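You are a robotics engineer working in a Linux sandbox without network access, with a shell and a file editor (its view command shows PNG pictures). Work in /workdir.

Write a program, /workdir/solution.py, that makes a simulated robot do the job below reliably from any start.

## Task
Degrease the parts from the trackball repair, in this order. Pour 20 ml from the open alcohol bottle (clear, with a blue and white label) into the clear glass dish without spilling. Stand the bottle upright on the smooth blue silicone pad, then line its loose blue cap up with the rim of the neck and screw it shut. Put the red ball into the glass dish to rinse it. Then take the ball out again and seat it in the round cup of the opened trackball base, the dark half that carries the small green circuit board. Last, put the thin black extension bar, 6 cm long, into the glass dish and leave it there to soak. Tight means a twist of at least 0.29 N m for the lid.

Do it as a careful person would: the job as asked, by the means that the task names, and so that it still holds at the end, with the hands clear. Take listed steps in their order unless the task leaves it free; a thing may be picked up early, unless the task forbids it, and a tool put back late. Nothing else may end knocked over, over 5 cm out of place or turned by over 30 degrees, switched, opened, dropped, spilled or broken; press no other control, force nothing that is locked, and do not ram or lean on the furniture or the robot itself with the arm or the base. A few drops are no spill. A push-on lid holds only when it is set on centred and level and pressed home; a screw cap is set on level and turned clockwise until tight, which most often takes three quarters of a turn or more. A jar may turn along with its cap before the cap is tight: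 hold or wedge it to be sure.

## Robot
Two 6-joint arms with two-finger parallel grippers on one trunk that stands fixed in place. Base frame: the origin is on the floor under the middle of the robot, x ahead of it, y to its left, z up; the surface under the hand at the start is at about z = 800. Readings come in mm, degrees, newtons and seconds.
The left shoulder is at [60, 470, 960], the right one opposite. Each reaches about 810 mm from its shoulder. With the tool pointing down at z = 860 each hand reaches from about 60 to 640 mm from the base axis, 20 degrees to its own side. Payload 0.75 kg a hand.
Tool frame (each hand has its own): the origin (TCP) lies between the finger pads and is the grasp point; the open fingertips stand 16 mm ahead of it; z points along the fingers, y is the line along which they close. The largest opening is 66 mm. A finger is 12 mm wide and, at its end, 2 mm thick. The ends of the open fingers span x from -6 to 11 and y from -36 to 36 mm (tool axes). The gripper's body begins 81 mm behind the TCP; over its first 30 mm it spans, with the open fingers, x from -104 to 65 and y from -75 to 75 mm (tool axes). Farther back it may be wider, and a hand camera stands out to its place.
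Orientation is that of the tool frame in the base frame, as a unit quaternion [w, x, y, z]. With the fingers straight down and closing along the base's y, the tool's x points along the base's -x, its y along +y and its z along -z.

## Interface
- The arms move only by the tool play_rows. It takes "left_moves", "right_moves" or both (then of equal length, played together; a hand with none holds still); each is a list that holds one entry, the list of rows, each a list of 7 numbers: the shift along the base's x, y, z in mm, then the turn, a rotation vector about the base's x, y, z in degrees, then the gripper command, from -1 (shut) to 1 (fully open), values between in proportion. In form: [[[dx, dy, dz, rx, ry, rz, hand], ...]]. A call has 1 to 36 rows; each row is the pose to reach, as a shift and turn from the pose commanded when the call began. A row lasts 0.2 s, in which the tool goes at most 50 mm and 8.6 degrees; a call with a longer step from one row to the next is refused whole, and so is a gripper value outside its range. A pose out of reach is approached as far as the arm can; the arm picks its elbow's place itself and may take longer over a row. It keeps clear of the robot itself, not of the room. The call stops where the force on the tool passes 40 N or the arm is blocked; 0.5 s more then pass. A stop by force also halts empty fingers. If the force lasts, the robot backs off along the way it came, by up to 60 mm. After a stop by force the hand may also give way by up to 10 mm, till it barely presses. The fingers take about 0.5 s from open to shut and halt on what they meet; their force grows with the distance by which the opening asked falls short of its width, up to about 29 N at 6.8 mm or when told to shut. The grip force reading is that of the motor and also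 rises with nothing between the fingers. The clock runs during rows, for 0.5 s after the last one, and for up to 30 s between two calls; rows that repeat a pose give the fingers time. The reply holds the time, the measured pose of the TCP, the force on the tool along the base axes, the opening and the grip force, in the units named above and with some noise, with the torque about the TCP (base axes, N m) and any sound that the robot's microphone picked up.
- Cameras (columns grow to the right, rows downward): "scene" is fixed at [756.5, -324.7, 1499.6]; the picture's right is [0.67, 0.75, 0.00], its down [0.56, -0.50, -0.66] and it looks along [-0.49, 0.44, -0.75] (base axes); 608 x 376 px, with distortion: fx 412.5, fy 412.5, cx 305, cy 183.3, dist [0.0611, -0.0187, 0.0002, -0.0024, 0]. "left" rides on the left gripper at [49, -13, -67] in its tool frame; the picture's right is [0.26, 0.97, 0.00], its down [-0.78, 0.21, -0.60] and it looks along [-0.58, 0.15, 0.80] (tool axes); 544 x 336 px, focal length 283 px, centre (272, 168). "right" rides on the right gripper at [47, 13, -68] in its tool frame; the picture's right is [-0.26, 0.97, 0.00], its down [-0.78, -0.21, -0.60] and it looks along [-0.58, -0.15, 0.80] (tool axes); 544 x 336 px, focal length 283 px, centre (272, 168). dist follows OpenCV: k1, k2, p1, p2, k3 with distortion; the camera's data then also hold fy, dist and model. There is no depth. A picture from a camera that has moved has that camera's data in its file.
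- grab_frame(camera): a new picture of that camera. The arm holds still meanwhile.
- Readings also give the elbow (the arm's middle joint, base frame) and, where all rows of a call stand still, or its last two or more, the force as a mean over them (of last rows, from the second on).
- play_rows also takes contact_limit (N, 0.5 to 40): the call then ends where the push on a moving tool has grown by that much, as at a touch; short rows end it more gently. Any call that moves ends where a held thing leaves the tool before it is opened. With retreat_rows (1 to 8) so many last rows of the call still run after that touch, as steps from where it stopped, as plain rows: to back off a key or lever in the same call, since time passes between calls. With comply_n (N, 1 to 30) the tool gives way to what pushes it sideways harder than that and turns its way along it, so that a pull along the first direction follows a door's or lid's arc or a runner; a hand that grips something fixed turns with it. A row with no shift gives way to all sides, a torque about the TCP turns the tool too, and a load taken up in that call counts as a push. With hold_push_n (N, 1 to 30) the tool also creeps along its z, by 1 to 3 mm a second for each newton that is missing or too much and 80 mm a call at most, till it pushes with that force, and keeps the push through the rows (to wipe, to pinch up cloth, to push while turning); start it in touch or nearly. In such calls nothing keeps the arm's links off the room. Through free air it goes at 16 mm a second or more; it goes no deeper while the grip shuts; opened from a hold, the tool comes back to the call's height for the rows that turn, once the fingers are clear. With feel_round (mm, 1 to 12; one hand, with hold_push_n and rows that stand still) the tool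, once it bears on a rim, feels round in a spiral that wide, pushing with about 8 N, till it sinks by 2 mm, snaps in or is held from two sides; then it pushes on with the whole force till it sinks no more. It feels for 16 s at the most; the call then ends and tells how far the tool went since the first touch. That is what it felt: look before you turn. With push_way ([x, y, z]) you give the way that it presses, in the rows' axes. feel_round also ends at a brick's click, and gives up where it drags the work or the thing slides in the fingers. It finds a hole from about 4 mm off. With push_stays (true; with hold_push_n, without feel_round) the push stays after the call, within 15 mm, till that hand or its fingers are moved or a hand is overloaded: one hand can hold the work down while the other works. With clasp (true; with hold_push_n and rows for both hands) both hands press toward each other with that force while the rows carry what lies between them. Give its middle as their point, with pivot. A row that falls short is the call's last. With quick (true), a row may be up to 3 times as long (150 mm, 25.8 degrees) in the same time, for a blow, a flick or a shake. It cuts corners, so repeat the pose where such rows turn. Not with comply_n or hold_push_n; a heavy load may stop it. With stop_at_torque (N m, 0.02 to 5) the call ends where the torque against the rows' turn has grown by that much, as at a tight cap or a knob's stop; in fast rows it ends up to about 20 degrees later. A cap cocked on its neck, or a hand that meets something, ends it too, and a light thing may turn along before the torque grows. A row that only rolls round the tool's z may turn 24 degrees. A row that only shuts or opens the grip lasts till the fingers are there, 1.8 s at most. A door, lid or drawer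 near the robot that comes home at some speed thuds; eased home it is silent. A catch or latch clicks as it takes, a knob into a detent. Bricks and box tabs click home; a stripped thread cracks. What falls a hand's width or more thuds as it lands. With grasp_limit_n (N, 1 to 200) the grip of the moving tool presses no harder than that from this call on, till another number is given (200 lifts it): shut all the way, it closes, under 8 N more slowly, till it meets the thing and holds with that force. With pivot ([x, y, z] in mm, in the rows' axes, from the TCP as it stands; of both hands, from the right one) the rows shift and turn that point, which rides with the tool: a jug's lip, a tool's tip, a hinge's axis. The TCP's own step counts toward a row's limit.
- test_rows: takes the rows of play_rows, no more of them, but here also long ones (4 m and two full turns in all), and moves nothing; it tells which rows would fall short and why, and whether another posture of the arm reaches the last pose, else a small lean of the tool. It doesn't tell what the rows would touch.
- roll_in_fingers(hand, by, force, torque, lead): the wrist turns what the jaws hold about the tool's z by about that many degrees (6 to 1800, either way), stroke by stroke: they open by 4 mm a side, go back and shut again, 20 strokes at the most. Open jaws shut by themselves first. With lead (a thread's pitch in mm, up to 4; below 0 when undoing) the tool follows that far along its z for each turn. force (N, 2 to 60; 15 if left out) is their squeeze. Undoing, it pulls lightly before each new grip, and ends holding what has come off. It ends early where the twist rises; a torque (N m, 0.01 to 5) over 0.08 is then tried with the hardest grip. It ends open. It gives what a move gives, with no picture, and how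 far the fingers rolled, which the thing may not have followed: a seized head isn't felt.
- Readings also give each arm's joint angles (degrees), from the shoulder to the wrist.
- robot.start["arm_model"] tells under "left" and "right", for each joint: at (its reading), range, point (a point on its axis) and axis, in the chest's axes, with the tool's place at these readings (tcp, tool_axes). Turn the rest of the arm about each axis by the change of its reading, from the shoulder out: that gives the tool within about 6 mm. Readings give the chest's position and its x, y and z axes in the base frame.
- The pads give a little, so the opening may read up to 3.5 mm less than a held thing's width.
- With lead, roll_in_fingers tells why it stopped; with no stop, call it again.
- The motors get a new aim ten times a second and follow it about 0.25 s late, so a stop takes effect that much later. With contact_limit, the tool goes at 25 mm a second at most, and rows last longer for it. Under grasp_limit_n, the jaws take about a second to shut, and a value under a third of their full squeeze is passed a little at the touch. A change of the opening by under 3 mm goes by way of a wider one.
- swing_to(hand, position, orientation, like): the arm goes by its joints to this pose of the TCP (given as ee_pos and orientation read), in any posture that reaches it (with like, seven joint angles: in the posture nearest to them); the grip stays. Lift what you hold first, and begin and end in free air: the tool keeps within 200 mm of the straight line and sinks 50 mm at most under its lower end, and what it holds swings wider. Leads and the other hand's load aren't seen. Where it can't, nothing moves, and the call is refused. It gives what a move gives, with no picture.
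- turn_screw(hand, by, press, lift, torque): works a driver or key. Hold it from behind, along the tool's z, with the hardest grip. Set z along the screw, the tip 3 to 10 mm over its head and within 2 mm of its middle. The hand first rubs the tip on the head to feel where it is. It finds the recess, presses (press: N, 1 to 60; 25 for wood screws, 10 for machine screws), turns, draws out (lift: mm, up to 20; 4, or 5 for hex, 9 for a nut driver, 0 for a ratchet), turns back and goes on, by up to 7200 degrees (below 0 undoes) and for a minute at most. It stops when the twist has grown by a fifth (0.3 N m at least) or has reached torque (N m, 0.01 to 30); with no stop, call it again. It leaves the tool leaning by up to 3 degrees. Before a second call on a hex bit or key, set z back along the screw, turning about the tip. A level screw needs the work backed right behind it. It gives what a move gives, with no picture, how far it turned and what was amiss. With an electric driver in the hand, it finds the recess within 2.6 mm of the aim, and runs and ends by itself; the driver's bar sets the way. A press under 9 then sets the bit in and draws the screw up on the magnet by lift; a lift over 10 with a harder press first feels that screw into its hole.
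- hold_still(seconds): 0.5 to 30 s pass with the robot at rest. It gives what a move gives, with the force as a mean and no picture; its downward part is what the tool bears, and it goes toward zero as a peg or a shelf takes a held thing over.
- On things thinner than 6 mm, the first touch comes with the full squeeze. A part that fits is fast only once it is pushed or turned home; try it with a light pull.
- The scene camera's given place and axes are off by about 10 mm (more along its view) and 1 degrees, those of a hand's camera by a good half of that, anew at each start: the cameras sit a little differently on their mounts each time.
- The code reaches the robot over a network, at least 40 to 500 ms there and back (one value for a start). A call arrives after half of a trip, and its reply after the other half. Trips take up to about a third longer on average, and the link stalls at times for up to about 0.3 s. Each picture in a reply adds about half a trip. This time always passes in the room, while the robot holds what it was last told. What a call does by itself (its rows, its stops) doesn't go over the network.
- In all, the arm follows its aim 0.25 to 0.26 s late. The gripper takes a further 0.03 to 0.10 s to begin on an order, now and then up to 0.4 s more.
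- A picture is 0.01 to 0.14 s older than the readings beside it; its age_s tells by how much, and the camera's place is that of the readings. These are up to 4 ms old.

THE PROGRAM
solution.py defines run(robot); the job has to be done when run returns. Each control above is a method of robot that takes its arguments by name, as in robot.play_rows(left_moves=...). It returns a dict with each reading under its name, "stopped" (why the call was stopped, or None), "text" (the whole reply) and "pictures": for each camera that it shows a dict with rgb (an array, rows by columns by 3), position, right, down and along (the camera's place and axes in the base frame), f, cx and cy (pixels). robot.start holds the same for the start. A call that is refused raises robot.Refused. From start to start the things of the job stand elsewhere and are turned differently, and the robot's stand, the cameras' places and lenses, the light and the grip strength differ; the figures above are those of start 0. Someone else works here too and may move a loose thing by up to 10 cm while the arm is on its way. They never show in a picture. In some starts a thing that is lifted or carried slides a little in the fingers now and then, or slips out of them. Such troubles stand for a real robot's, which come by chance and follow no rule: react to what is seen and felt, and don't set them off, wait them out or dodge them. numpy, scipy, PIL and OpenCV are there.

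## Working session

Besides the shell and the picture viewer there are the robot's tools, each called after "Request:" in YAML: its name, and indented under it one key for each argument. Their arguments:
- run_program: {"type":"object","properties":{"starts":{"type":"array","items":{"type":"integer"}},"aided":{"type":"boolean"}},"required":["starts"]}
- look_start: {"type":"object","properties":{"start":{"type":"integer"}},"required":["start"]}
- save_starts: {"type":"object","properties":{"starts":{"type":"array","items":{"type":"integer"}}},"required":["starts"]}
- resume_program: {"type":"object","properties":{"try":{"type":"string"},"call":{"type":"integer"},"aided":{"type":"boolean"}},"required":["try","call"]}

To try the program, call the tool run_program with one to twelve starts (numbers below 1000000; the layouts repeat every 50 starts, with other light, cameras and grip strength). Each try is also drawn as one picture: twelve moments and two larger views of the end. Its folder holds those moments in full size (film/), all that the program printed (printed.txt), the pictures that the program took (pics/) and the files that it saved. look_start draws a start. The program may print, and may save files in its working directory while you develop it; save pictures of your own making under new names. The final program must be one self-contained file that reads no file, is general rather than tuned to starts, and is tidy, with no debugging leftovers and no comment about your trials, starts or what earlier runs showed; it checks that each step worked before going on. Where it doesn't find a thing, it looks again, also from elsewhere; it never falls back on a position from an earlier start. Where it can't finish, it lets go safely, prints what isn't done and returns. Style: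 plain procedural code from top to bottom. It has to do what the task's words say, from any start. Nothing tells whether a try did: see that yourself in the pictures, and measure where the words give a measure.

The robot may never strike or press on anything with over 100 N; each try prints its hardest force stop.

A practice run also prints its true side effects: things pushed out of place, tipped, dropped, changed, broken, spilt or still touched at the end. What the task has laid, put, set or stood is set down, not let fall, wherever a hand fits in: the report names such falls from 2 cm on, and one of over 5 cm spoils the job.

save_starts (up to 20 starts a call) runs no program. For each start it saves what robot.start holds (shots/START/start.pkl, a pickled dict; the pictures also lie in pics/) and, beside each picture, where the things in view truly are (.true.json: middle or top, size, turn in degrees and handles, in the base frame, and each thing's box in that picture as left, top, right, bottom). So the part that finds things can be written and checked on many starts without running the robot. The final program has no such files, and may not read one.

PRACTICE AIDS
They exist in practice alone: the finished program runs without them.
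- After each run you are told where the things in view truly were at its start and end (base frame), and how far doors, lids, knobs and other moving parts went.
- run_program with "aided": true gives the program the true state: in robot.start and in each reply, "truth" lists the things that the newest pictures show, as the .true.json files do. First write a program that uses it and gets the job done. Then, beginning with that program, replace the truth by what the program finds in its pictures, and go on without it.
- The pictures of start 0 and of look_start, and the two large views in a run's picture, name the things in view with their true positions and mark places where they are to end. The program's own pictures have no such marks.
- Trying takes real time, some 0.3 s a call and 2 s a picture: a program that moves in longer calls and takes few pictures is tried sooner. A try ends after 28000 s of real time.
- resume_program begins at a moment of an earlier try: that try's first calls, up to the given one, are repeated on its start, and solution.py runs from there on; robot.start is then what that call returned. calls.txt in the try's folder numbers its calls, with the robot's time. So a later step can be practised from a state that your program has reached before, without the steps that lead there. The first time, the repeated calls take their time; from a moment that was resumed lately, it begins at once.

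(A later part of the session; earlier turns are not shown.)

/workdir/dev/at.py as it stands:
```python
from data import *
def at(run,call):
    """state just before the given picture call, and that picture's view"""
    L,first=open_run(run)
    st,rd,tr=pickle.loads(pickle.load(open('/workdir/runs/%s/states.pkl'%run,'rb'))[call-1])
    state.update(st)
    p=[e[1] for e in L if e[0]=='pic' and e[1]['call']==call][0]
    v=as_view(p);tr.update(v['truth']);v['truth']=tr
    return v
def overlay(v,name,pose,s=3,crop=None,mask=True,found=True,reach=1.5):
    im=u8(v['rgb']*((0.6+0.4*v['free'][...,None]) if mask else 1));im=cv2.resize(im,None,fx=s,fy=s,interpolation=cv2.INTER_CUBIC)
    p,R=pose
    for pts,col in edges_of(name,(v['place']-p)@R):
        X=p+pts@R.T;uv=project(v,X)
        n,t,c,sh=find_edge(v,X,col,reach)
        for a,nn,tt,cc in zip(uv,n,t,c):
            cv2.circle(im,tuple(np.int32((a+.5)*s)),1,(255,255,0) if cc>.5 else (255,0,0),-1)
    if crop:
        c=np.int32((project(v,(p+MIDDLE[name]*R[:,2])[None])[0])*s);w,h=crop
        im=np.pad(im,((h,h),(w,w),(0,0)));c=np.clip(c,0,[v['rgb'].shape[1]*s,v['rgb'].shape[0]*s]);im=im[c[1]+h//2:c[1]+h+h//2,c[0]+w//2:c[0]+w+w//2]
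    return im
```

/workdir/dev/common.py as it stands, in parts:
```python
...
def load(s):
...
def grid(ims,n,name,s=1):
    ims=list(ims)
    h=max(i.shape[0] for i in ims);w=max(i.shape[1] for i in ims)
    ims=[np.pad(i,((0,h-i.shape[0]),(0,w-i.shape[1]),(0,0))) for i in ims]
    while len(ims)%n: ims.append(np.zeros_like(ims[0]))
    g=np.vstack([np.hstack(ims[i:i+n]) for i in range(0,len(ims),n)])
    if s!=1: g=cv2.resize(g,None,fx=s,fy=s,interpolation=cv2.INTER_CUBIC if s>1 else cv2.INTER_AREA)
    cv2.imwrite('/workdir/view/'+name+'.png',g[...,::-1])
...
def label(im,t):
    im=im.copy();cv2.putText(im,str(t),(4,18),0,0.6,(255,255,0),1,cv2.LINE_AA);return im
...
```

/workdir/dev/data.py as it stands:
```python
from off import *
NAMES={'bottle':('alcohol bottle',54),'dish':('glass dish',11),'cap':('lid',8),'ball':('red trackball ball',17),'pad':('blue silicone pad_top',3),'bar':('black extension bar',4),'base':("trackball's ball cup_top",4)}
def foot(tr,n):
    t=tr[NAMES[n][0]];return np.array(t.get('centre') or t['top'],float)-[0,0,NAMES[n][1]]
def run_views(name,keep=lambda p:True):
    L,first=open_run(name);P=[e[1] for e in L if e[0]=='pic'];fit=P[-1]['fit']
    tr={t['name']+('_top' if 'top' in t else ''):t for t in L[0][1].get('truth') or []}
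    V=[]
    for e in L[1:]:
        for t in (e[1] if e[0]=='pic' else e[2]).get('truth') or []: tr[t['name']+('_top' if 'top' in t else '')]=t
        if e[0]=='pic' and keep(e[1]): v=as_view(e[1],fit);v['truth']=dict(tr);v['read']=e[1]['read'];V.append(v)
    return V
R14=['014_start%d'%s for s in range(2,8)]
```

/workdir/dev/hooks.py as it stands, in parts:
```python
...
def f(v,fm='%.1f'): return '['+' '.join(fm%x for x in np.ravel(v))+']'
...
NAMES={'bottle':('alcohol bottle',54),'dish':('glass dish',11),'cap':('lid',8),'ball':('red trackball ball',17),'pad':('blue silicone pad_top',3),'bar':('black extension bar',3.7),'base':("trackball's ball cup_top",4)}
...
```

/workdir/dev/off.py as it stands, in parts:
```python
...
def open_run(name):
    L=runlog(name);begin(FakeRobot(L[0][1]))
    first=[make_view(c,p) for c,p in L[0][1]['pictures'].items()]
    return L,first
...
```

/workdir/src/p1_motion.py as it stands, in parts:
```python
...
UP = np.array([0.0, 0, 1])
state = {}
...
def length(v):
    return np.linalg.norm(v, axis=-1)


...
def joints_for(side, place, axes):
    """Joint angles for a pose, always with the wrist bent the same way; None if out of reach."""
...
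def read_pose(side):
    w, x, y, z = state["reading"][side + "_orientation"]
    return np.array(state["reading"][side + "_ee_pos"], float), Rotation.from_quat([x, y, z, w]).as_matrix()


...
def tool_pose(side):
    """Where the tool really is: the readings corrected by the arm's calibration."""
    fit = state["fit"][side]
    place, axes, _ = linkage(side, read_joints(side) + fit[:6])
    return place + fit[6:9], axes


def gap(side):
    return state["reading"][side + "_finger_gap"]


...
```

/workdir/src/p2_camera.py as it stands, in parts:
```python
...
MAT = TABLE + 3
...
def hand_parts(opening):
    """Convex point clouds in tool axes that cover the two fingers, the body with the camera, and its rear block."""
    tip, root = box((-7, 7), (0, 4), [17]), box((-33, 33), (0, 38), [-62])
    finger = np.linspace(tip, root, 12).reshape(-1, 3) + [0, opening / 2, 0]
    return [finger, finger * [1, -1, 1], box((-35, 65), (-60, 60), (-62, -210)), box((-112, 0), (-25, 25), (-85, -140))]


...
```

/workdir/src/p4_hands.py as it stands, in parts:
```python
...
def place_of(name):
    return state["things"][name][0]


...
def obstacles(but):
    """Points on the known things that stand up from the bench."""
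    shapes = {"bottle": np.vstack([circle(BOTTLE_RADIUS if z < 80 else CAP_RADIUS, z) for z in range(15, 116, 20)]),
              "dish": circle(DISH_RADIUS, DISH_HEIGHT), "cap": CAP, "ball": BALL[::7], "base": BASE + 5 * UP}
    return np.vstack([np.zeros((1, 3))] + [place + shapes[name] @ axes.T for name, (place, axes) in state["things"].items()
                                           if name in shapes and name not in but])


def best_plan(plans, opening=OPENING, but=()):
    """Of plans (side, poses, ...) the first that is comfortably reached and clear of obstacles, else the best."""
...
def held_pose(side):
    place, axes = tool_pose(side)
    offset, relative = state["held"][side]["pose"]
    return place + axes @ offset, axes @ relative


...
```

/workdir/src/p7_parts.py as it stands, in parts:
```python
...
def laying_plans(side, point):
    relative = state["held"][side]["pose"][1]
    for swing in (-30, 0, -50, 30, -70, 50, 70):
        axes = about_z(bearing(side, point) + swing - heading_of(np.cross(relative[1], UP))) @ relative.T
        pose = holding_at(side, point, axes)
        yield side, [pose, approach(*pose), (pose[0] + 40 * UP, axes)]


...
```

Request:
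run_program:
  starts: [5,8]
  aided: true

```text
start 5: the program ran to its end; ended at 1094 s after 567 calls; force stops 0; side effects: none; picture: runs/018_start5/film.png
truly, at the start (base frame, mm): alcohol bottle middle [309.0, -29.0, 854.0], turned 148.0 degrees; glass dish middle [319.0, -145.0, 811.0], turned 44.0 degrees; blue silicone pad top [420.0, 150.0, 803.0], turned -90.0 degrees; red trackball ball middle [500.0, -190.0, 824.0], turned -90.0 degrees; trackball's ball cup top [591.0, 45.0, 807.0], turned -90.0 degrees; black extension bar middle [558.0, -50.0, 807.0], turned -90.0 degrees; blue silicone pad middle [420.0, 150.0, 801.0], turned -90.0 degrees; small white dish middle [500.0, -190.0, 810.0], turned -90.0 degrees; battery test button middle [512.0, -250.0, 819.0], slid to -0.0 (shut 0.0, open 2.0); lid middle [460.0, 20.0, 808.0], turned -90.0 degrees; battery tester middle [550.0, -250.0, 816.0], turned -90.0 degrees; cooling fan rotor middle [560.0, -390.0, 810.0], turned to -0.0 degrees (shut 0.0, open 360.0); small cooling fan middle [560.0, -390.0, 809.0], turned -90.0 degrees; grey and purple screwdriver middle [645.0, -84.0, 814.0], turned 97.0 degrees; trackball base middle [614.0, 29.0, 814.0], turned -90.0 degrees; steel screw dish middle [665.0, -285.0, 809.0], turned -90.0 degrees
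truly, at the end (base frame, mm): alcohol bottle middle [403.0, 124.0, 857.0], turned 147.0 degrees; glass dish middle [319.0, -144.0, 811.0], turned 44.0 degrees; blue silicone pad top [420.0, 150.0, 803.0], turned -90.0 degrees; red trackball ball middle [592.0, 54.0, 824.0], turned -43.0 degrees; trackball's ball cup top [592.0, 54.0, 807.0], turned -90.0 degrees; black extension bar middle [572.0, -44.0, 807.0], turned 109.0 degrees; lid middle [403.0, 124.0, 907.0], turned 21.0 degrees; battery test button middle [512.0, -250.0, 819.0], slid to -0.0 (shut 0.0, open 2.0); blue silicone pad middle [420.0, 150.0, 801.0], turned -90.0 degrees; cooling fan rotor middle [560.0, -390.0, 810.0], turned to -0.0 degrees (shut 0.0, open 360.0); small white dish middle [500.0, -190.0, 810.0], turned -90.0 degrees; small cooling fan middle [560.0, -390.0, 809.0], turned -90.0 degrees; battery tester middle [550.0, -250.0, 816.0], turned -90.0 degrees; battery charger middle [570.0, -530.0, 819.0], turned -90.0 degrees
truly, parts that move: battery test button slides from 0 (shut) to 2 (open) mm: -0 at the start, -0 to -0 on the way, -0 at the end; cooling fan rotor turns from 0 (shut) to 360 (open) degrees: -0 at the start, -0 to -0 on the way, -0 at the end; crocodile clip jaw turns from 0 (shut) to 24 (open) degrees: -0 at the start, -0 to -0 on the way, -0 at the end; scroll wheel turns from 0 (shut) to 360 (open) degrees: 0 at the start, 0 to 0 on the way, 0 at the end; battery tester contact slides from 0 (shut) to 3 (open) mm: -0 at the start, -0 to -0 on the way, -0 at the end; right silver button slides from 0 (shut) to 0 (open) mm: -0 at the start, -0 to -0 on the way, -0 at the end; button board screw turns from 0 (shut) to 360 (open) degrees: 360 at the start, 360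 to 360 on the way, 360 at the end; left silver button slides from 0 (shut) to 0 (open) mm: -0 at the start, -0 to -0 on the way, -0 at the end
Poured 23.6 ml.
Setback: the fingers missed the bottle.
Setback: no hand can get there.
Setback: the bar does not sit in the fingers as it should.
Setback: no hand can get there.
Setback: the bar does not sit in the fingers as it should.
Setback: no hand can get there.
Not done, because no hand can get there: leave the bar in the dish; take the hands clear.

start 8: the program ran to its end; ended at 1035 s after 533 calls; force stops 0; side effects: none; picture: runs/018_start8/film.png
truly, at the start (base frame, mm): alcohol bottle middle [327.0, -63.0, 854.0], turned 75.0 degrees; glass dish middle [429.0, -80.0, 811.0], turned 124.0 degrees; blue silicone pad top [420.0, 150.0, 803.0], turned -90.0 degrees; red trackball ball middle [500.0, -190.0, 824.0], turned -90.0 degrees; trackball's ball cup top [591.0, 45.0, 807.0], turned -90.0 degrees; black extension bar middle [558.0, -50.0, 807.0], turned -90.0 degrees; blue silicone pad middle [420.0, 150.0, 801.0], turned -90.0 degrees; lid middle [460.0, 20.0, 808.0], turned -90.0 degrees; trackball base middle [614.0, 29.0, 814.0], turned -90.0 degrees; small white dish middle [500.0, -190.0, 810.0], turned -90.0 degrees; green grid mat middle [651.0, 99.0, 801.0], turned -90.0 degrees; battery test button middle [512.0, -250.0, 819.0], slid to -0.0 (shut 0.0, open 2.0); crocodile clip jaw middle [685.0, 147.0, 816.0], turned to -0.0 degrees (shut 0.0, open 24.0); steel crocodile clip middle [685.0, 149.0, 813.0], turned -90.0 degrees; grey and purple screwdriver middle [645.0, -84.0, 814.0], turned 97.0 degrees; scroll wheel middle [702.0, 68.0, 821.0], turned to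 0.0 degrees (shut 0.0, open 360.0)
truly, at the end (base frame, mm): alcohol bottle middle [416.0, 135.0, 857.0], turned 74.0 degrees; glass dish middle [429.0, -80.0, 811.0], turned 124.0 degrees; blue silicone pad top [422.0, 150.0, 803.0], turned -90.0 degrees; red trackball ball middle [590.0, 48.0, 824.0], turned -96.0 degrees; trackball's ball cup top [590.0, 48.0, 807.0], turned -84.0 degrees; black extension bar middle [581.0, -45.0, 807.0], turned -75.0 degrees; lid middle [416.0, 135.0, 907.0], turned -5.0 degrees; battery test button middle [512.0, -250.0, 819.0], slid to -0.0 (shut 0.0, open 2.0); blue silicone pad middle [422.0, 150.0, 801.0], turned -90.0 degrees; cooling fan rotor middle [560.0, -390.0, 810.0], turned to -0.0 degrees (shut 0.0, open 360.0); small cooling fan middle [560.0, -390.0, 809.0], turned -90.0 degrees; small white dish middle [500.0, -190.0, 810.0], turned -90.0 degrees; charge button middle [540.0, -550.0, 825.0], slid to -0.0 (shut 0.0, open 2.0); battery tester middle [550.0, -250.0, 816.0], turned -90.0 degrees; battery charger middle [570.0, -530.0, 819.0], turned -90.0 degrees
truly, parts that move: battery test button slides from 0 (shut) to 2 (open) mm: -0 at the start, -0 to -0 on the way, -0 at the end; crocodile clip jaw turns from 0 (shut) to 24 (open) degrees: -0 at the start, -0 to -0 on the way, -0 at the end; scroll wheel turns from 0 (shut) to 360 (open) degrees: 0 at the start, 0 to 0 on the way, 0 at the end; cooling fan rotor turns from 0 (shut) to 360 (open) degrees: -0 at the start, -0 to -0 on the way, -0 at the end; charge button slides from 0 (shut) to 2 (open) mm: -0 at the start, -0 to -0 on the way, -0 at the end; battery tester contact slides from 0 (shut) to 3 (open) mm: -0 at the start, -0 to -0 on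 the way, -0 at the end; far board screw turns from 0 (shut) to 360 (open) degrees: 360 at the start, 360 to 360 on the way, 360 at the end; right silver button slides from 0 (shut) to 0 (open) mm: -0 at the start, -0 to -0 on the way, -0 at the end
Poured 20.2 ml.
Setback: the cap does not go onto the neck.
Setback: the bar does not sit in the fingers as it should.
Setback: the bar does not sit in the fingers as it should.
Setback: the bar does not sit in the fingers as it should.
Setback: no hand can get there.
Setback: the bar does not sit in the fingers as it should.
Not done, because the bar does not sit in the fingers as it should: leave the bar in the dish; take the hands clear.
```

```bash
cd /workdir && cat > dev/v.sh <<'E'
#!/bin/bash
# v.sh run from-regex to-regex : shortened log
sed -n "/$2/,/$3/p" /workdir/runs/$1/out.txt | grep -v "search" | sed -e 's/ lag \[[^]]*\]//' -e 's/np.float64//g' -e 's/ tilt 0.0//' -e 's/ vis 1.00//' -e 's/ T None//' -e 's/\(fit [0-9]* [a-z]* [a-z]*\) \[[^]]*\]/\1/' | cut -c1-${4:-330}
E
chmod +x dev/v.sh; grep "< watch" runs/018_start5/out.txt | tail -3;  dev/v.sh 018_start5 "take_cap" "rinse_ball" | head -70
```

```text
< watch_tilt 83.63 kin 83.63
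< watch_tilt 83.76 kin 83.76
< watch_tilt 83.76 kin 83.76
> 209 438.4 take_cap
  fit 213 cap l moved [2.3 6.1 -0.5] sup 0.42 err [8.3 0.1 0.5] T 0
  room 18.0 left choose take_cap
> grasp left cap lean 8 swing 0
  fit 216 cap l moved [0.5 -1.4 -1.6] sup 0.91 err [8.8 -1.3 -1.1] T 0
  fit 220 cap l moved [0.2 -0.1 -0.3] sup 0.97 err [9.0 -1.4 -1.4] T 0
  @ 223  left [471.6 22.1 818.2] err [4.5 0.8 -2.2] [0.0 -0.5 -0.1] q [-47 58 44 0 72 4] F [-15.0 17.2 2.7] M [-0.22 -0.25 -0.06] gap 26.4
    cap[463 23 809]/2/-91.0
  fit 225 cap l moved [0.4 0.6 2.0] tilt 3.2 sup 1.00 vis 0.45 err [9.0 -1.7 -1.3] T 3
> 226 475.7 steady_bottle
> grasp right bottle lean 85 swing 18
  fit 229 bottle r moved [1.3 3.0 0.1] sup 0.31 vis 0.86 err [9.7 2.1 1.3] T 0
  fit 231 bottle r moved [0.0 -0.6 0.4] sup 0.26 vis 0.95 err [9.7 1.6 1.7] T 0
  @ 235  right [414.9 128.7 870.7] err [0.9 2.6 -0.2] [-0.2 -0.0 0.1] q [52 55 75 141 43 -150] F [-1.8 -1.0 0.3] M [0.00 -0.05 0.01] gap 38.8
    bottle[406 125 857]/0/148.0
  TROUBLE 235 steady_bottle the fingers missed the bottle
  TROUBLE 235 screw_cap the fingers missed the bottle
> 235 492.0 clear_hands
> 241 506.3 put_back left
> 241 506.3 carry left
  room 12.8 left carry w
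  fit 243 cap l moved [-0.3 -0.3 -0.8] tilt 2.1 sup 0.96 vis 0.44 err [9.5 -0.9 -1.3] T 1
  @ 246  left [469.0 19.3 818.1] q [-48 58 43 0 73 4] F [-0.6 -0.5 8.0] M [0.43 0.15 0.04] gap 26.4
< release cap[460 20 809]/2/-91.0 -> cap[460 20 808]/0/-91.0
> 251 527.5 screw_cap
> 251 527.5 cap_on_bottle
  fit 253 bottle r moved [0.0 -0.8 1.3] sup 0.41 err [9.7 -0.2 -0.7] T 0
  fit 255 bottle r moved [-1.2 -1.4 1.6] sup 0.59 err [8.6 -1.7 0.9] T 0
> 255 533.8 take_cap
  fit 259 cap l moved [2.7 1.8 -0.6] sup 0.50 err [8.3 0.8 0.4] T 0
  room 18.4 left choose take_cap
> grasp left cap lean 8 swing 0
  fit 262 cap l moved [-0.2 -2.1 -1.5] sup 0.92 err [8.1 -1.3 -1.1] T 0
  fit 268 cap l moved [0.4 -0.1 -0.3] sup 0.94 err [8.5 -1.4 -1.4] T 0
  @ 270  left [470.0 19.5 818.3] err [2.8 -2.6 -2.0] [0.0 -0.5 -0.0] q [-48 58 43 0 73 4] F [6.6 -7.1 4.6] M [0.20 0.33 0.02] gap 26.4
    cap[462 20 808]/0/-92.0
  fit 272 cap l moved [1.5 -1.1 0.4] tilt 1.0 sup 0.93 vis 0.47 err [8.7 -1.9 -1.3] T 0
> 273 572.1 steady_bottle
> grasp right bottle lean 85 swing 18
  fit 276 bottle r moved [0.7 2.4 0.1] sup 0.35 vis 0.88 err [9.3 0.7 1.0] T 0
  fit 278 bottle r moved [-0.5 -1.4 0.3] sup 0.34 vis 0.95 err [8.8 -0.7 1.3] T 0
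  @ 284  right [412.9 126.3 868.4] err [-1.4 0.0 -2.3] [-0.1 0.3 0.0] q [52 55 76 142 44 -151] F [5.8 5.4 0.0] M [-0.12 -0.02 0.08] gap 39.6
    bottle[404 125 858]/1/147.0
> 284 590.9 set_cap_on
  fit 286 cap l moved [-0.4 0.1 -0.6] tilt 2.4 sup 1.00 vis 0.23 err [8.4 -1.4 -1.7] T 1
  fit 292 cap lr moved [-0.2 0.1 1.2] tilt 0.4 sup 1.00 vis 0.22 err [7.4 -0.9 -0.1] T 4
  fit 292 bottle lr moved [0.2 -0.5 -0.9] tilt 1.0 sup 0.26 vis 0.88 err [9.1 -0.9 0.1] T 1
  fit 298 cap l moved [-0.0 -0.1 0.0] tilt 0.7 sup 0.93 vis 0.23 err [7.2 -1.1 -0.9] T 1
  fit 303 cap lr moved [-0.1 -0.6 0.5] tilt 0.2 sup 0.87 vis 0.23 err [7.3 -1.4 -1.1] T 1
  fit 303 bottle lr moved [-0.4 -0.5 -2.2] tilt 1.1 sup 0.38 vis 0.84 err [7.8 -1.0 -2.1] T 1
  fit 312 cap l moved [1.1 -0.1 -1.0] tilt 8.7 sup 1.00 vis 0.22 err [8.2 -0.9 -2.4] T 13
  fit 316 cap lr moved [-1.3 -0.1 0.8] tilt 2.7 sup 0.71 vis 0.44 err [6.9 -1.1 -0.3] T 4
  fit 316 bottle lr moved [0.0 -0.0 0.8] tilt 1.4 sup 0.39 vis 0.78 err [8.1 -1.4 -1.3] T 1
  @ 320  left [406.9 125.0 919.1] q [-48 17 99 10 45 -20] F [2.1 -2.4 8.8] M [0.35 0.29 0.05] gap 26.4
< release cap[402 124 910]/1/-77.0 -> cap[402 124 910]/1/-77.0
< set_cap_on cap[402 124 910]/1/-77.0 bottle[403 124 857]/1/148.0
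> 321 633.4 screw_stroke
< screw_stroke True 268 cap[403 123 907]/0/21.0 bottle[403 123 857]/0/147.0 [0.10 0.06 -0.01 0.05 0.05 -0.02 0.05 -0.03 0.03 0.05 0.02 0.05 0.04 0.03 0.05 0.09 0.07 0.07 0.03 0.06 0.08 0.04 0.02 0.03 0.07 0.06 0.04 0.08 0.09 0.02 0.03 0.05 0.04 0.08 0.21 0.27 0.35 0.41 0.46 0.47 0.54 0.31 0.01]
  @ 361  right [411.7 126.0 868.4] q [52 55 77 141 44 -150] F [0.1 -0.6 0.8] M [-0.03 0.07 -0.12] gap 39.2
< release bottle[403 124 858]/0/147.0 -> bottle[403 124 857]/0/147.0
> 363 697.5 cap_on_bottle
  fit 365 bottle r moved [-0.4 -0.3 -0.4] sup 0.18 err [43.6 38.9 -2.4] T 0
  fit 365 bottle r moved [-2.7 -0.7 0.6] sup 0.17 err [77.3 84.5 -1.4] T 0
  fit 365 bottle r moved [-0.2 -2.3 1.1] sup 0.27 err [9.8 0.9 -0.9] T 0
  fit 367 bottle r moved [0.5 1.8 -0.4] sup 0.15 err [-9.5 109.0 -2.4] T 0
  fit 367 bottle r moved [-0.1 -2.6 1.3] sup 0.40 err [7.9 0.6 -0.7] T 0
  fit 369 bottle r moved [0.5 -1.5 1.3] sup 0.41 err [8.4 -0.9 0.6] T 0
  fit 369 cap r moved [0.1 0.1 -2.0] tilt 1.9 sup 0.83 err [8.5 -0.8 0.6] T 0
< cap_on_bottle ((96.00307990811018), (1.9020744818361706))
> 369 712.2 rinse_ball
```

```bash
cd /workdir && cat > dev/tr.py <<'E'
"""tr.py run first last side name... : calibrated tool pose, force and truth per call"""
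from at import *
run,a,b,side=sys.argv[1],int(sys.argv[2]),int(sys.argv[3]),sys.argv[4]
L,_=open_run(run);S=pickle.load(open('/workdir/runs/%s/states.pkl'%run,'rb'))
for c in range(a,b+1):
    st,rd,tr=pickle.loads(S[c]);state.update(st);state['reading']=rd
    if L[c][0]=='pic': continue
    p,R=tool_pose(side);e=state['aim'][side][0]-read_pose(side)[0]
    print(c,len(L[c][1].get(side+'_moves',[[]])[0]),np.round(p,1),'aim-',np.round(e,1),'F',np.round(rd[side+'_wrist_force']).astype(int),'g',gap(side),*['%s %s/%s/%s'%(n,np.int32(tr[NAMES[n][0]].get('centre') or tr[NAMES[n][0]]['top']),tr[NAMES[n][0]].get('tilt'),tr[NAMES[n][0]].get('yaw')) for n in sys.argv[5:]])
E
cd dev; python3 tr.py 018_start5 284 321 left cap bottle; cd ..; dev/v.sh 018_start8 "take_cap" "rinse_ball" | grep -v "fit .* cap l moved" | head -50
```

```text
284 0 [323.4 215.  985. ] aim- [-0.  -0.1 10. ] F [ 5 -4 -2] g 26.4 cap [317 216 976]/2/-91.0 bottle [404 125 858]/1/147.0
285 12 [413.2 126.  949.2] aim- [-2.2 -2.1  1.9] F [ 4 -2  6] g 26.4 cap [406 126 939]/1/-73.0 bottle [404 125 857]/1/148.0
287 2 [411.5 125.2 944.3] aim- [-1.2 -0.7 19.7] F [ 14 -14   1] g 26.4 cap [405 126 934]/3/-73.0 bottle [404 125 857]/1/148.0
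288 2 [410.6 125.7 944.3] aim- [-1.3 -1.4 20.7] F [ 14 -14   1] g 26.4 cap [404 126 934]/4/-73.0 bottle [404 125 857]/1/148.0
289 2 [411.1 124.1 950.1] aim- [ 1.4 -3.1 25.2] F [-1  2 -9] g 26.4 cap [405 125 940]/4/-74.0 bottle [404 125 857]/1/148.0
290 2 [409.9 125.7 944.5] aim- [ 0.8 -0.3  5. ] F [ 4 -5  5] g 26.4 cap [404 126 935]/4/-74.0 bottle [403 125 857]/1/148.0
293 2 [411.  126.8 937.3] aim- [ 0.4 -0.6  1.1] F [ 2 -4  6] g 26.4 cap [404 127 927]/4/-73.0 bottle [403 125 857]/1/148.0
294 2 [411.1 125.  937.2] aim- [ 1.  -4.3  6. ] F [-12  13  -3] g 26.4 cap [405 125 927]/4/-73.0 bottle [403 125 857]/1/148.0
295 2 [410.1 125.4 934.8] aim- [-0.2 -1.1  4.2] F [ 5 -4  4] g 26.4 cap [403 126 925]/3/-73.0 bottle [403 125 857]/1/148.0
296 7 [412.3 124.  928.1] aim- [-2.5  0.4 -7.2] F [ 8 -6 17] g 26.4 cap [406 124 918]/1/-74.0 bottle [405 124 857]/1/147.0
297 4 [411.7 124.6 945.8] aim- [ 3.4 -2.3 25.3] F [-2  1 -9] g 26.4 cap [406 125 936]/1/-74.0 bottle [404 124 857]/1/148.0
299 2 [412.2 125.3 944.6] aim- [ 1.7 -3.   7.3] F [-12  12  -2] g 26.4 cap [406 126 935]/1/-74.0 bottle [404 124 857]/1/148.0
300 2 [410.9 126.3 942.1] aim- [ 0.1 -3.1  6.4] F [-8  8 -1] g 26.4 cap [405 127 932]/2/-74.0 bottle [404 124 857]/1/148.0
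301 2 [412.1 124.8 944. ] aim- [ 1.1 -4.6 22.7] F [-3  3 -8] g 26.4 cap [406 125 934]/1/-74.0 bottle [404 124 857]/1/148.0
304 2 [409.3 124.  932.6] aim- [-0.6 -1.   1.1] F [ 3 -2  6] g 26.4 cap [403 124 923]/1/-74.0 bottle [403 124 857]/1/148.0
305 2 [408.  123.9 930.6] aim- [ 2.3  0.2 14.1] F [  9 -10   1] g 26.4 cap [402 124 921]/2/-74.0 bottle [403 124 857]/1/148.0
306 2 [410.7 124.5 932.1] aim- [ 4.6 -1.9 22.9] F [-3  2 -7] g 26.4 cap [404 125 923]/1/-74.0 bottle [403 124 857]/1/148.0
307 2 [409.7 125.3 932.4] aim- [ 0.4 -0.3 19.2] F [ 12 -13  -2] g 26.4 cap [403 125 923]/2/-74.0 bottle [403 124 857]/1/148.0
308 2 [409.6 125.3 932.4] aim- [ 0.4 -2.6 17.4] F [10 -8  0] g 26.4 cap [403 125 923]/1/-74.0 bottle [403 124 857]/1/148.0
309 2 [409.9 124.3 932.4] aim- [ 1.  -3.6 10.6] F [-3  3  0] g 26.4 cap [403 124 923]/1/-74.0 bottle [403 124 857]/1/148.0
310 7 [410.3 123.7 920.3] aim- [-1.7  0.2 -3.3] F [ 5 -6  7] g 26.4 cap [404 123 911]/12/-78.0 bottle [403 124 857]/1/148.0
311 5 [408.8 124.4 942.7] aim- [ 2.7 -3.5 24.3] F [ 1 -3 -8] g 26.4 cap [403 125 934]/13/-78.0 bottle [402 125 857]/1/148.0
313 3 [404.2 128.  940.4] aim- [ 0.  -3.  19.3] F [ 12 -12   0] g 26.4 cap [400 127 931]/4/-77.0 bottle [402 125 857]/1/148.0
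314 2 [404.4 126.2 941.4] aim- [ 2.  -4.3  7.6] F [-6  9 -1] g 26.4 cap [400 125 932]/4/-77.0 bottle [402 125 857]/1/148.0
317 2 [406.4 125.2 932.5] aim- [-0.7 -2.2 18.9] F [ 13 -14   0] g 26.4 cap [402 124 924]/1/-77.0 bottle [402 125 857]/1/148.0
318 2 [405.5 125.9 931.3] aim- [-0.5 -2.8 18.8] F [ 12 -13  -2] g 26.4 cap [401 125 922]/2/-77.0 bottle [402 125 858]/1/148.0
319 2 [405.8 125.2 932. ] aim- [ 0.5 -2.7 19.7] F [ 10 -12  -2] g 26.4 cap [401 124 923]/1/-77.0 bottle [402 124 858]/1/148.0
320 7 [406.9 125.  919.1] aim- [ 0.4  1.  -1.3] F [ 2 -2  9] g 26.4 cap [402 124 910]/1/-77.0 bottle [403 124 857]/1/148.0
321 2 [406.3 126.7 915.7] aim- [ 1.  -0.7  2.1] F [ 0 -3  6] g 46.4 cap [402 124 910]/1/-77.0 bottle [403 124 857]/1/148.0
> 145 327.9 take_cap
  room 22.7 left choose take_cap
> grasp left cap lean 15 swing -30
  @ 157  left [460.3 22.3 817.8] err [0.0 -1.7 -2.3] [-0.1 0.2 -0.1] q [-47 52 56 -6 60 35] F [-16.7 19.9 2.1] M [-0.15 -0.29 0.00] gap 26.4
    cap[460 19 808]/0/-90.0
> 160 365.9 steady_bottle
  room 16.2 right choose steady_bottle
> grasp right bottle lean 85 swing -25
  fit 163 bottle r moved [0.9 0.5 -0.2] sup 0.55 vis 0.86 err [0.7 1.7 -1.0] T 0
  fit 166 bottle r moved [-0.6 -0.4 -0.2] sup 0.55 vis 0.95 err [0.1 1.2 -1.2] T 0
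  @ 168  right [413.2 137.6 866.9] err [-0.1 0.7 -2.0] [-0.4 0.2 0.3] q [70 59 67 -129 44 142] F [-6.0 -14.1 5.8] M [0.09 -0.18 -0.14] gap 39.7
    bottle[410 135 857]/2/74.0
> 168 380.4 set_cap_on
  fit 174 cap lr moved [-0.3 -0.2 -0.3] tilt 1.2 sup 0.47 vis 0.59 err [1.0 -0.1 -1.4] T 1
  fit 174 bottle lr moved [-0.1 0.4 0.6] tilt 1.0 sup 0.44 vis 1.07 err [-0.1 0.7 -0.7] T 2
  fit 186 cap lr moved [-0.6 0.3 -0.3] tilt 1.5 sup 0.56 vis 0.56 err [1.1 -0.0 -1.0] T 3
  fit 186 bottle lr moved [-0.0 0.0 0.4] tilt 0.8 sup 0.47 vis 1.01 err [0.7 1.6 -0.5] T 1
  fit 197 cap lr moved [-1.8 0.6 0.5] tilt 3.3 sup 0.66 vis 0.55 err [-0.9 -0.0 0.8] T 7
  fit 197 bottle lr moved [-0.0 -0.2 0.1] tilt 0.8 sup 0.41 vis 0.96 err [-0.0 0.5 -0.6] T 1
  fit 206 cap lr moved [1.0 0.4 -1.6] tilt 0.4 sup 0.58 vis 0.70 err [3.4 0.8 -2.3] T 3
  fit 206 bottle lr moved [0.1 -0.1 -0.0] tilt 0.6 sup 0.44 vis 0.98 err [0.4 1.3 -0.5] T 1
  TROUBLE 212 set_cap_on the cap does not go onto the neck
  TROUBLE 212 screw_cap the cap does not go onto the neck
> 212 435.8 clear_hands
> 214 440.0 put_back right
  @ 214  right [414.9 138.2 866.6] q [69 60 67 -129 44 142] F [0.0 -1.9 4.1] M [0.03 0.00 0.04] gap 39.5
< release bottle[412 136 857]/1/74.0 -> bottle[412 135 857]/0/74.0
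> 219 451.8 put_back left
> 219 451.8 carry left
  room 6.8 left carry w
  @ 225  left [460.2 23.0 818.3] q [-47 51 57 -7 59 35] F [6.6 -6.0 10.0] M [0.24 0.22 -0.05] gap 26.4
< release cap[460 20 809]/5/-90.0 -> cap[460 19 808]/0/-90.0
> 230 474.7 screw_cap
> 230 474.7 cap_on_bottle
  fit 232 bottle r moved [0.2 -0.5 1.0] sup 0.62 err [0.6 1.2 -1.0] T 0
  fit 234 bottle r moved [-0.9 -0.3 0.4] sup 0.59 err [-0.3 0.9 -0.6] T 0
> 234 481.7 take_cap
> grasp left cap lean 15 swing 30
  @ 245  left [460.2 20.4 818.2] err [2.2 -0.7 -1.5] [-0.1 -0.0 -0.1] q [-52 52 55 12 60 -38] F [-6.8 7.7 2.9] M [0.23 0.31 0.10] gap 26.2
    cap[461 19 808]/0/-90.0
> 248 515.9 steady_bottle
  room 15.9 right choose steady_bottle
> grasp right bottle lean 85 swing -25
  fit 251 bottle r moved [1.9 0.9 -0.1] sup 0.54 vis 0.88 err [1.7 1.8 -0.8] T 0
  fit 253 bottle r moved [-0.7 -0.6 -0.5] sup 0.58 vis 0.95 err [0.9 1.2 -1.2] T 0
  @ 255  right [415.4 137.5 867.6] err [1.3 -0.2 -1.5] [-0.1 0.0 -0.1] q [69 60 67 -129 44 141] F [-5.8 -12.6 5.4] M [0.11 -0.32 -0.20] gap 39.4
    bottle[412 135 857]/0/75.0
> 255 529.1 set_cap_on
  fit 260 cap lr moved [-2.1 0.3 1.7] tilt 2.5 sup 0.64 vis 0.52 err [-0.6 0.2 0.4] T 4
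  fit 260 bottle lr moved [-0.4 0.1 0.3] tilt 0.7 sup 0.49 vis 0.98 err [0.1 1.3 -1.0] T 0
```

```bash
cd /workdir/dev && python3 -c "
from at import *
ims=[]
for c in (291,292):
    v=at('018_start5',c);ims+=[u8(v['rgb']),overlay(v,'bottle',held_pose('right'),2)[100:600,300:844],overlay(v,'cap',held_pose('left'),2)[100:600,300:844]]
grid(ims,3,'a')
"
```

```text
(no output)
```

View /workdir/view/a.png

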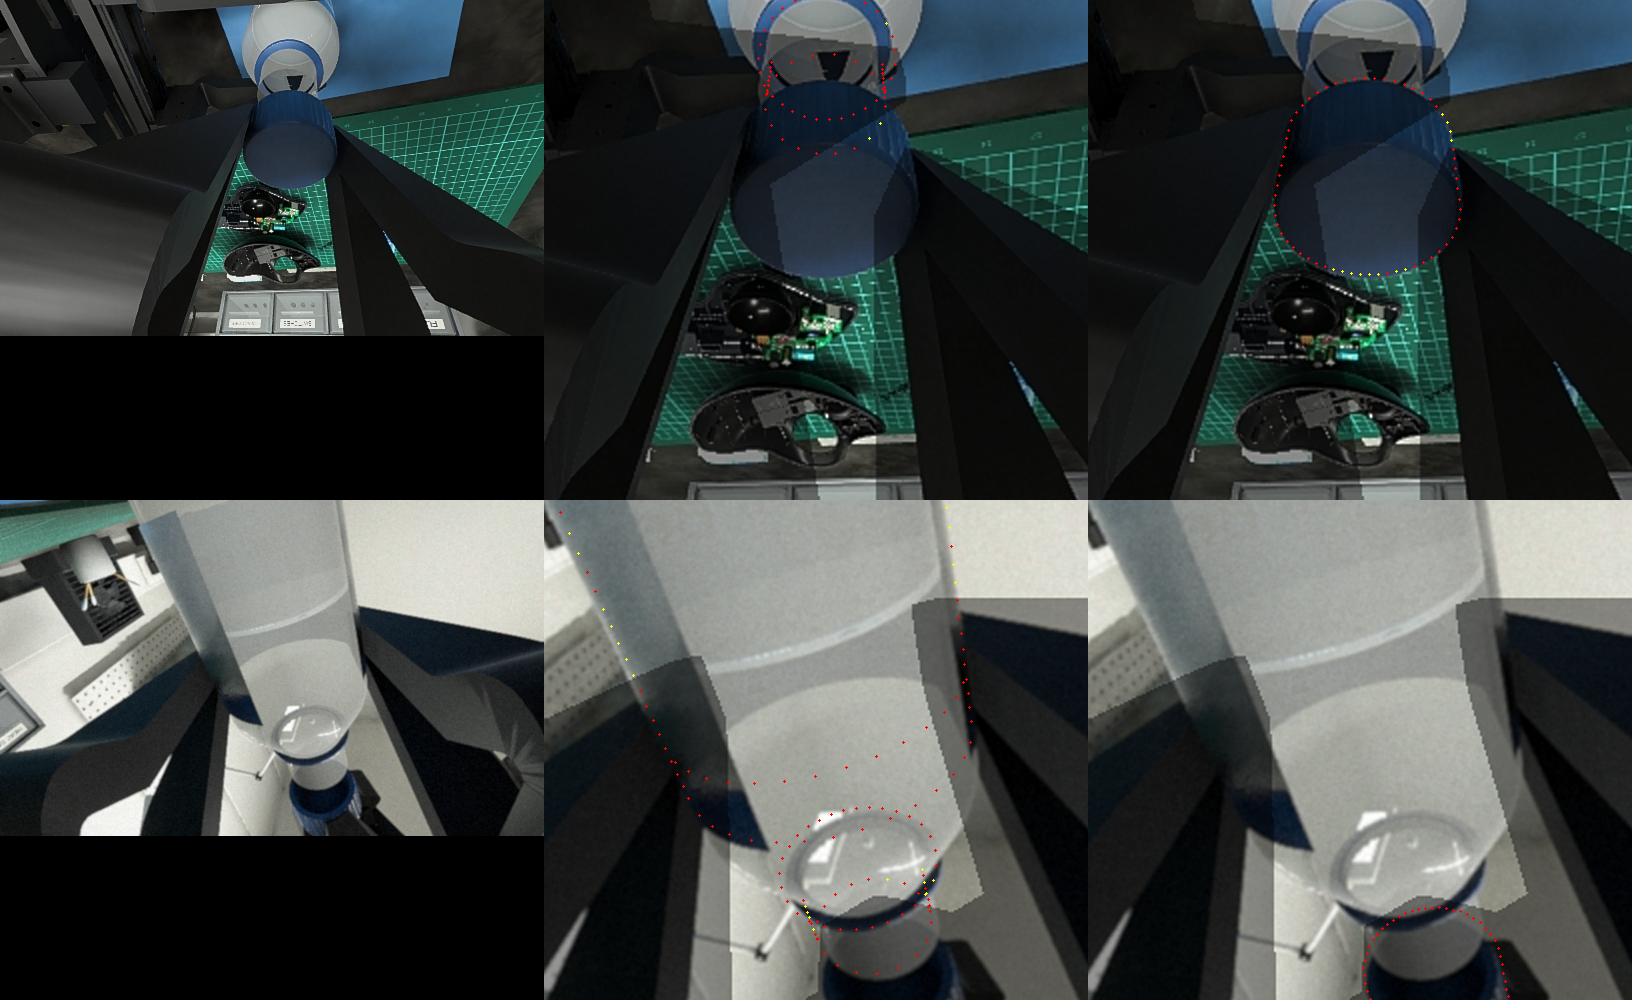

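```bash
cd /workdir && dev/v.sh 018_start5 "> .* rinse_ball" "XXXX" 200 | head -76
```

```text
> 369 712.2 rinse_ball
  fit 371 dish r moved [0.6 -0.3 -0.5] sup 0.86 err [8.6 -1.0 0.5] T 0
  fit 373 ball r moved [1.4 -3.1 -3.0] sup 0.31 err [9.4 -3.1 -9.0] T 0
  fit 375 ball r moved [10.0 3.1 -5.9] sup 0.72 err [20.0 3.1 -11.9] T 0
  room 22.0 right move_ball rinse_ball
  room 0.0 None move_ball rinse_ball
  room 16.5 left move_ball rinse_ball
> grasp right ball lean 0 swing 0
  fit 378 ball r moved [-6.4 -2.1 -1.2] sup 0.66 err [13.6 1.1 -13.0] T 0
  fit 380 ball r moved [-2.4 -0.8 8.3] sup 0.75 err [11.2 0.3 -4.7] T 0
  @ 382  right [511.6 -190.0 827.1] err [-8.3 -3.1 5.9] [0.0 0.1 -0.2] q [32 44 67 0 71 1] F [7.9 2.9 7.2] M [-0.14 0.45 -0.02] gap 32.0
    ball[500 -191 824]/1/-90.0
> 382 738.5 carry right
  fit 384 dish r moved [-0.1 -0.4 0.1] sup 0.59 vis 0.64 err [8.5 -1.5 0.6] T 0
  fit 385 ball r moved [1.8 -2.6 3.7] tilt 1.1 sup 0.86 vis 0.59 err [8.0 -0.6 -1.0] T 1
  @ 388  right [325.9 -142.8 824.3] q [51 25 102 0 55 -69] F [3.0 2.9 10.5] M [-0.50 0.25 0.11] gap 32.0
< release ball[320 -145 821]/1/-1.0 -> ball[320 -145 821]/1/-1.0
  fit 393 dish r moved [0.3 0.5 -0.4] sup 0.87 vis 0.96 err [8.7 -0.9 0.6] T 0
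  fit 395 ball r moved [1.1 -3.1 -0.4] sup 0.94 err [9.0 -1.6 -3.4] T 1
> 395 764.2 seat_ball
  fit 401 base l moved [-0.2 0.2 0.9] sup 0.68 err [8.8 -0.8 -1.1]
  fit 405 ball r moved [1.8 -4.0 -0.8] sup 0.95 err [8.8 -1.6 -3.8] T 1
  room 11.4 right move_ball seat_ball
  room 2.8 right move_ball seat_ball
  room 3.3 left move_ball seat_ball
  room 18.8 left move_ball seat_ball
> grasp left ball lean 28 swing 35
  fit 410 ball l moved [-0.3 0.9 2.4] sup 0.95 err [8.4 -0.7 -1.4] T 1
  fit 413 ball l moved [-0.1 0.1 -0.6] sup 0.94 err [8.3 -0.6 -1.9] T 1
  @ 419  left [326.0 -142.4 826.9] err [0.8 2.0 1.7] [0.3 -0.1 0.3] q [-72 64 33 20 65 -42] F [7.4 -24.6 -0.1] M [0.23 0.19 0.09] gap 32.4
    ball[321 -144 821]/2/-1.0
> 419 818.7 carry left
  room 13.3 left carry w
  fit 423 ball l moved [0.4 -0.0 -0.1] tilt 18.0 sup 0.61 vis 0.59 err [7.5 -0.9 1.9] T 18
  @ 427  left [598.7 49.0 844.5] q [-30 58 50 -45 46 73] F [0.5 0.1 6.8] M [0.17 0.15 -0.24] gap 32.4
< release ball[593 44 836]/19/-42.0 -> ball[591 45 824]/21/-41.0
  fit 431 base l moved [5.4 2.9 0.5] sup 0.48 err [7.3 -2.9 -1.5]
  fit 433 ball l moved [-0.6 0.8 7.9] sup 0.84 err [8.3 0.1 1.9] T 21
> 433 846.5 soak_bar
  fit 437 dish r moved [0.2 -0.6 -0.6] sup 0.80 vis 0.89 err [9.0 -0.5 0.4] T 0
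  fit 439 bar r moved [0.2 0.9 0.1] sup 0.64 err [10.2 -1.1 -2.2] T 90
> grasp right bar lean 30 swing -37
  fit 442 bar r moved [2.2 0.0 0.0] sup 0.55 err [12.4 -1.1 -2.1] T 90
  fit 445 bar r moved [1.1 0.7 0.1] sup 0.75 err [13.5 -0.4 -2.1] T 90
  @ 447  right [566.3 -52.8 822.3] err [4.0 0.9 6.1] [0.4 -0.0 0.1] q [42 53 56 -12 45 50] F [-16.6 -15.1 5.0] M [0.01 -0.13 0.05] gap 6.4
    bar[558 -49 807]/90/-87.0
  fit 449 bar r moved [-2.9 0.1 1.9] tilt 4.5 sup 0.52 vis 0.39 err [10.3 -0.1 -0.0] T 91
  room 0.0 None choose soak_bar
  TROUBLE 449 soak_bar no hand can get there
> 449 878.0 clear_hands
> 450 879.7 put_back right
> 450 879.7 carry right
  fit 452 bar r moved [0.1 0.2 0.1] tilt 2.4 sup 0.57 vis 0.39 err [10.6 0.2 0.2] T 90
  @ 456  right [570.6 -54.1 822.2] q [42 53 56 -12 44 49] F [10.4 8.4 10.2] M [-0.32 0.38 -0.09] gap 6.4
< release bar[562 -50 807]/90/-87.0 -> bar[563 -51 807]/90/-87.0
> 462 899.8 soak_bar
  fit 464 dish r moved [-0.1 0.0 -0.4] sup 0.88 err [8.8 -0.5 0.6] T 0
  fit 466 bar r moved [0.3 0.7 0.3] sup 0.52 err [10.2 -0.2 -2.0] T 90
> grasp right bar lean 30 swing -33
  fit 469 bar r moved [2.6 0.3 -0.0] sup 0.65 err [12.8 0.1 -2.0] T 90
  fit 471 bar r moved [1.5 -0.0 0.2] sup 0.59 err [14.4 0.1 -1.8] T 90
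  @ 473  right [572.1 -53.1 822.1] err [4.6 1.1 5.7] [0.6 -0.2 0.0] q [41 53 56 -9 44 43] F [-18.6 -14.7 6.3] M [0.00 -0.14 0.02] gap 6.4
    bar[563 -49 807]/90/-83.0
  fit 475 bar r moved [-0.9 -0.1 2.1] tilt 3.7 sup 0.58 vis 0.38 err [13.8 -0.4 0.2] T 90
  room 1.8 right choose soak_bar
> 475 923.4 carry right
  fit 477 dish r moved [-0.3 0.4 0.2] sup 0.79 vis 0.53 err [8.5 -0.2 0.8] T 0
  fit 478 bar r moved [-0.0 0.0 0.0] tilt 0.7 sup 0.00 vis 0.36 err [13.7 -2.1 1.4] T 94
  TROUBLE 478 soak_bar the bar does not sit in the fingers as it should
> 478 929.0 clear_hands
> 479 930.9 put_back right
> 479 930.9 carry right
  fit 481 bar r moved [-2.5 -0.8 2.2] tilt 4.0 sup 0.43 vis 0.36 err [11.7 -1.2 3.0] T 90
  @ 483  right [576.9 -52.4 822.4] q [41 54 55 -9 43 43] F [-0.7 -0.7 9.3] M [-0.28 0.48 -0.03] gap 6.4
< release bar[567 -48 807]/90/-83.0 -> bar[567 -47 807]/90/-83.0
> 489 951.7 soak_bar
```

```bash
cd /workdir/dev && python3 -c "
from at import *
ims=[]
for c in (373,375,378,421,431,439,445,449,478):
    v=at('018_start5',c);ims+=[label(u8(v['rgb']),c)]
grid(ims,3,'a')
v=at('018_start5',449)
goal=place_of('dish')+6.2*UP
for side,poses in laying_plans('right',goal):
    print([round(best_plan([(side,[p])],26)[1],1) for p in poses],[joints_for(side,*p).round() for p in poses[:2]])
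"
```

```text
[0, np.float64(0.3), 0] [array([ 53.,  15., 128., -36.,   9.,  69.]), array([ 54.,   2., 131., -19.,  18.,  54.])]
[np.float64(0.0), np.float64(15.8), np.float64(11.1)] [array([ 43.,  16., 126.,  52.,  18., -52.]), array([ 41.,   4., 129.,  37.,  26., -38.])]
[np.float64(0.0), 24.0, np.float64(18.8)] [array([ 59.,  17., 125., -53.,  22., 109.]), array([ 62.,   5., 127., -40.,  30.,  97.])]
[np.float64(0.0), 24.0, 24.0] [array([ 37.,  21., 116.,  47.,  39., -77.]), array([ 33.,  12., 117.,  40.,  47., -71.])]
[np.float64(0.0), 24.0, 24.0] [array([ 63.,  20., 118., -48.,  36., 124.]), array([ 67.,  11., 119., -41.,  44., 118.])]
[np.float64(0.0), 24.0, 24.0] [array([ 36.,  26., 108.,  40.,  52., -88.]), array([ 32.,  19., 106.,  35.,  61., -85.])]
[np.float64(0.0), 24.0, 24.0] [array([ 36.,  31.,  98.,  33.,  64., -99.]), array([ 33.,  27.,  93.,  30.,  73., -97.])]
```

View /workdir/view/a.png

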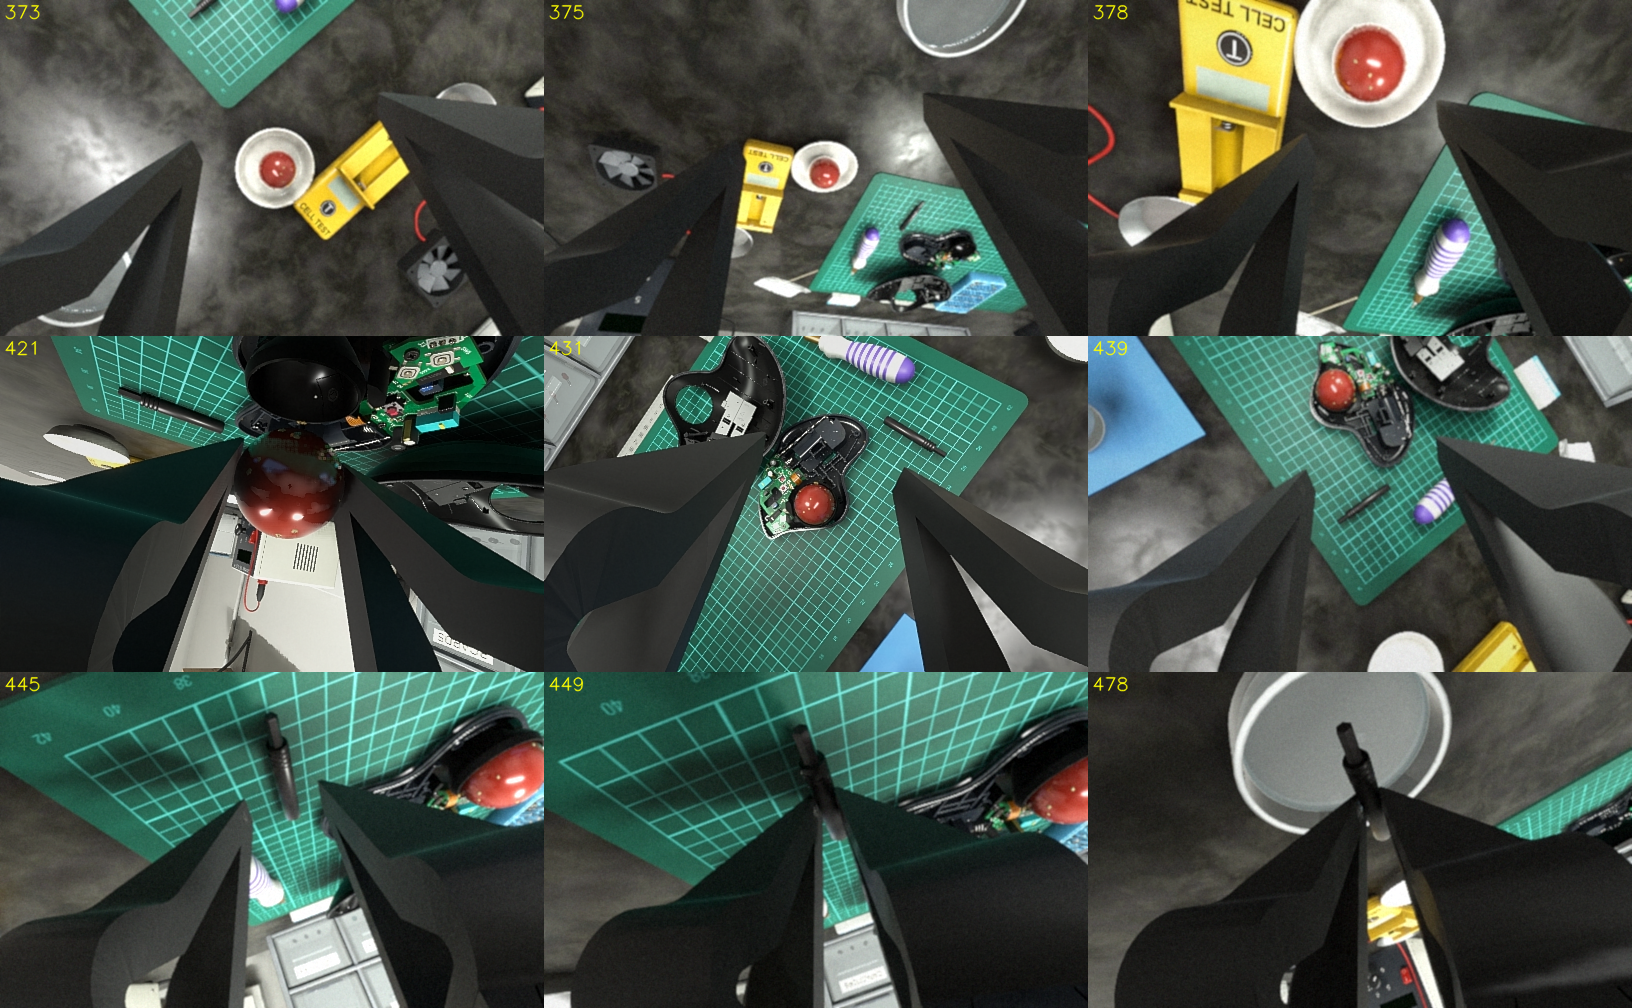

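```bash
cd /workdir/dev && python3 -c "
from at import *
v=at('018_start5',449)
goal=place_of('dish')+6.2*UP
parts=hand_parts(26);faces=[ConvexHull(p).equations for p in parts];pts=obstacles(())
for side,poses in list(laying_plans('right',goal))[2:4]:
    place,axes=poses[0];local=(pts-place)@axes
    print(place,axes[:,2],axes[:,1],[(local@f[:,:3].T+f[:,3]).max(1).min().round(1) for f in faces],place[2]+(np.vstack(parts[2:])@axes[2]).min()-MAT)
ims=[]
for r,cs in (('018_start5',(373,375,378,380,395,410)),('018_start8',())):
  for c in cs:
    v=at(r,c);p=foot(v['truth'],'ball')+[8.5,-.7,0]
    k=int(300/(34*283/length(v['place']-p)))
    ims+=[overlay(v,'ball',(p,np.eye(3)),k,(400,400))]
grid(ims,3,'a')
"
```

```text
[ 322.64 -148.26  823.58] [ 0.47  0.19 -0.86] [-0.01  0.98  0.21] [np.float64(9.5), np.float64(0.0), np.float64(46.0), np.float64(69.0)] 31.88527548462332
[ 330.69 -150.42  823.58] [-0.11  0.49 -0.86] [-0.96  0.16  0.21] [np.float64(9.5), np.float64(0.0), np.float64(46.0), np.float64(69.0)] 31.88527548462332
```

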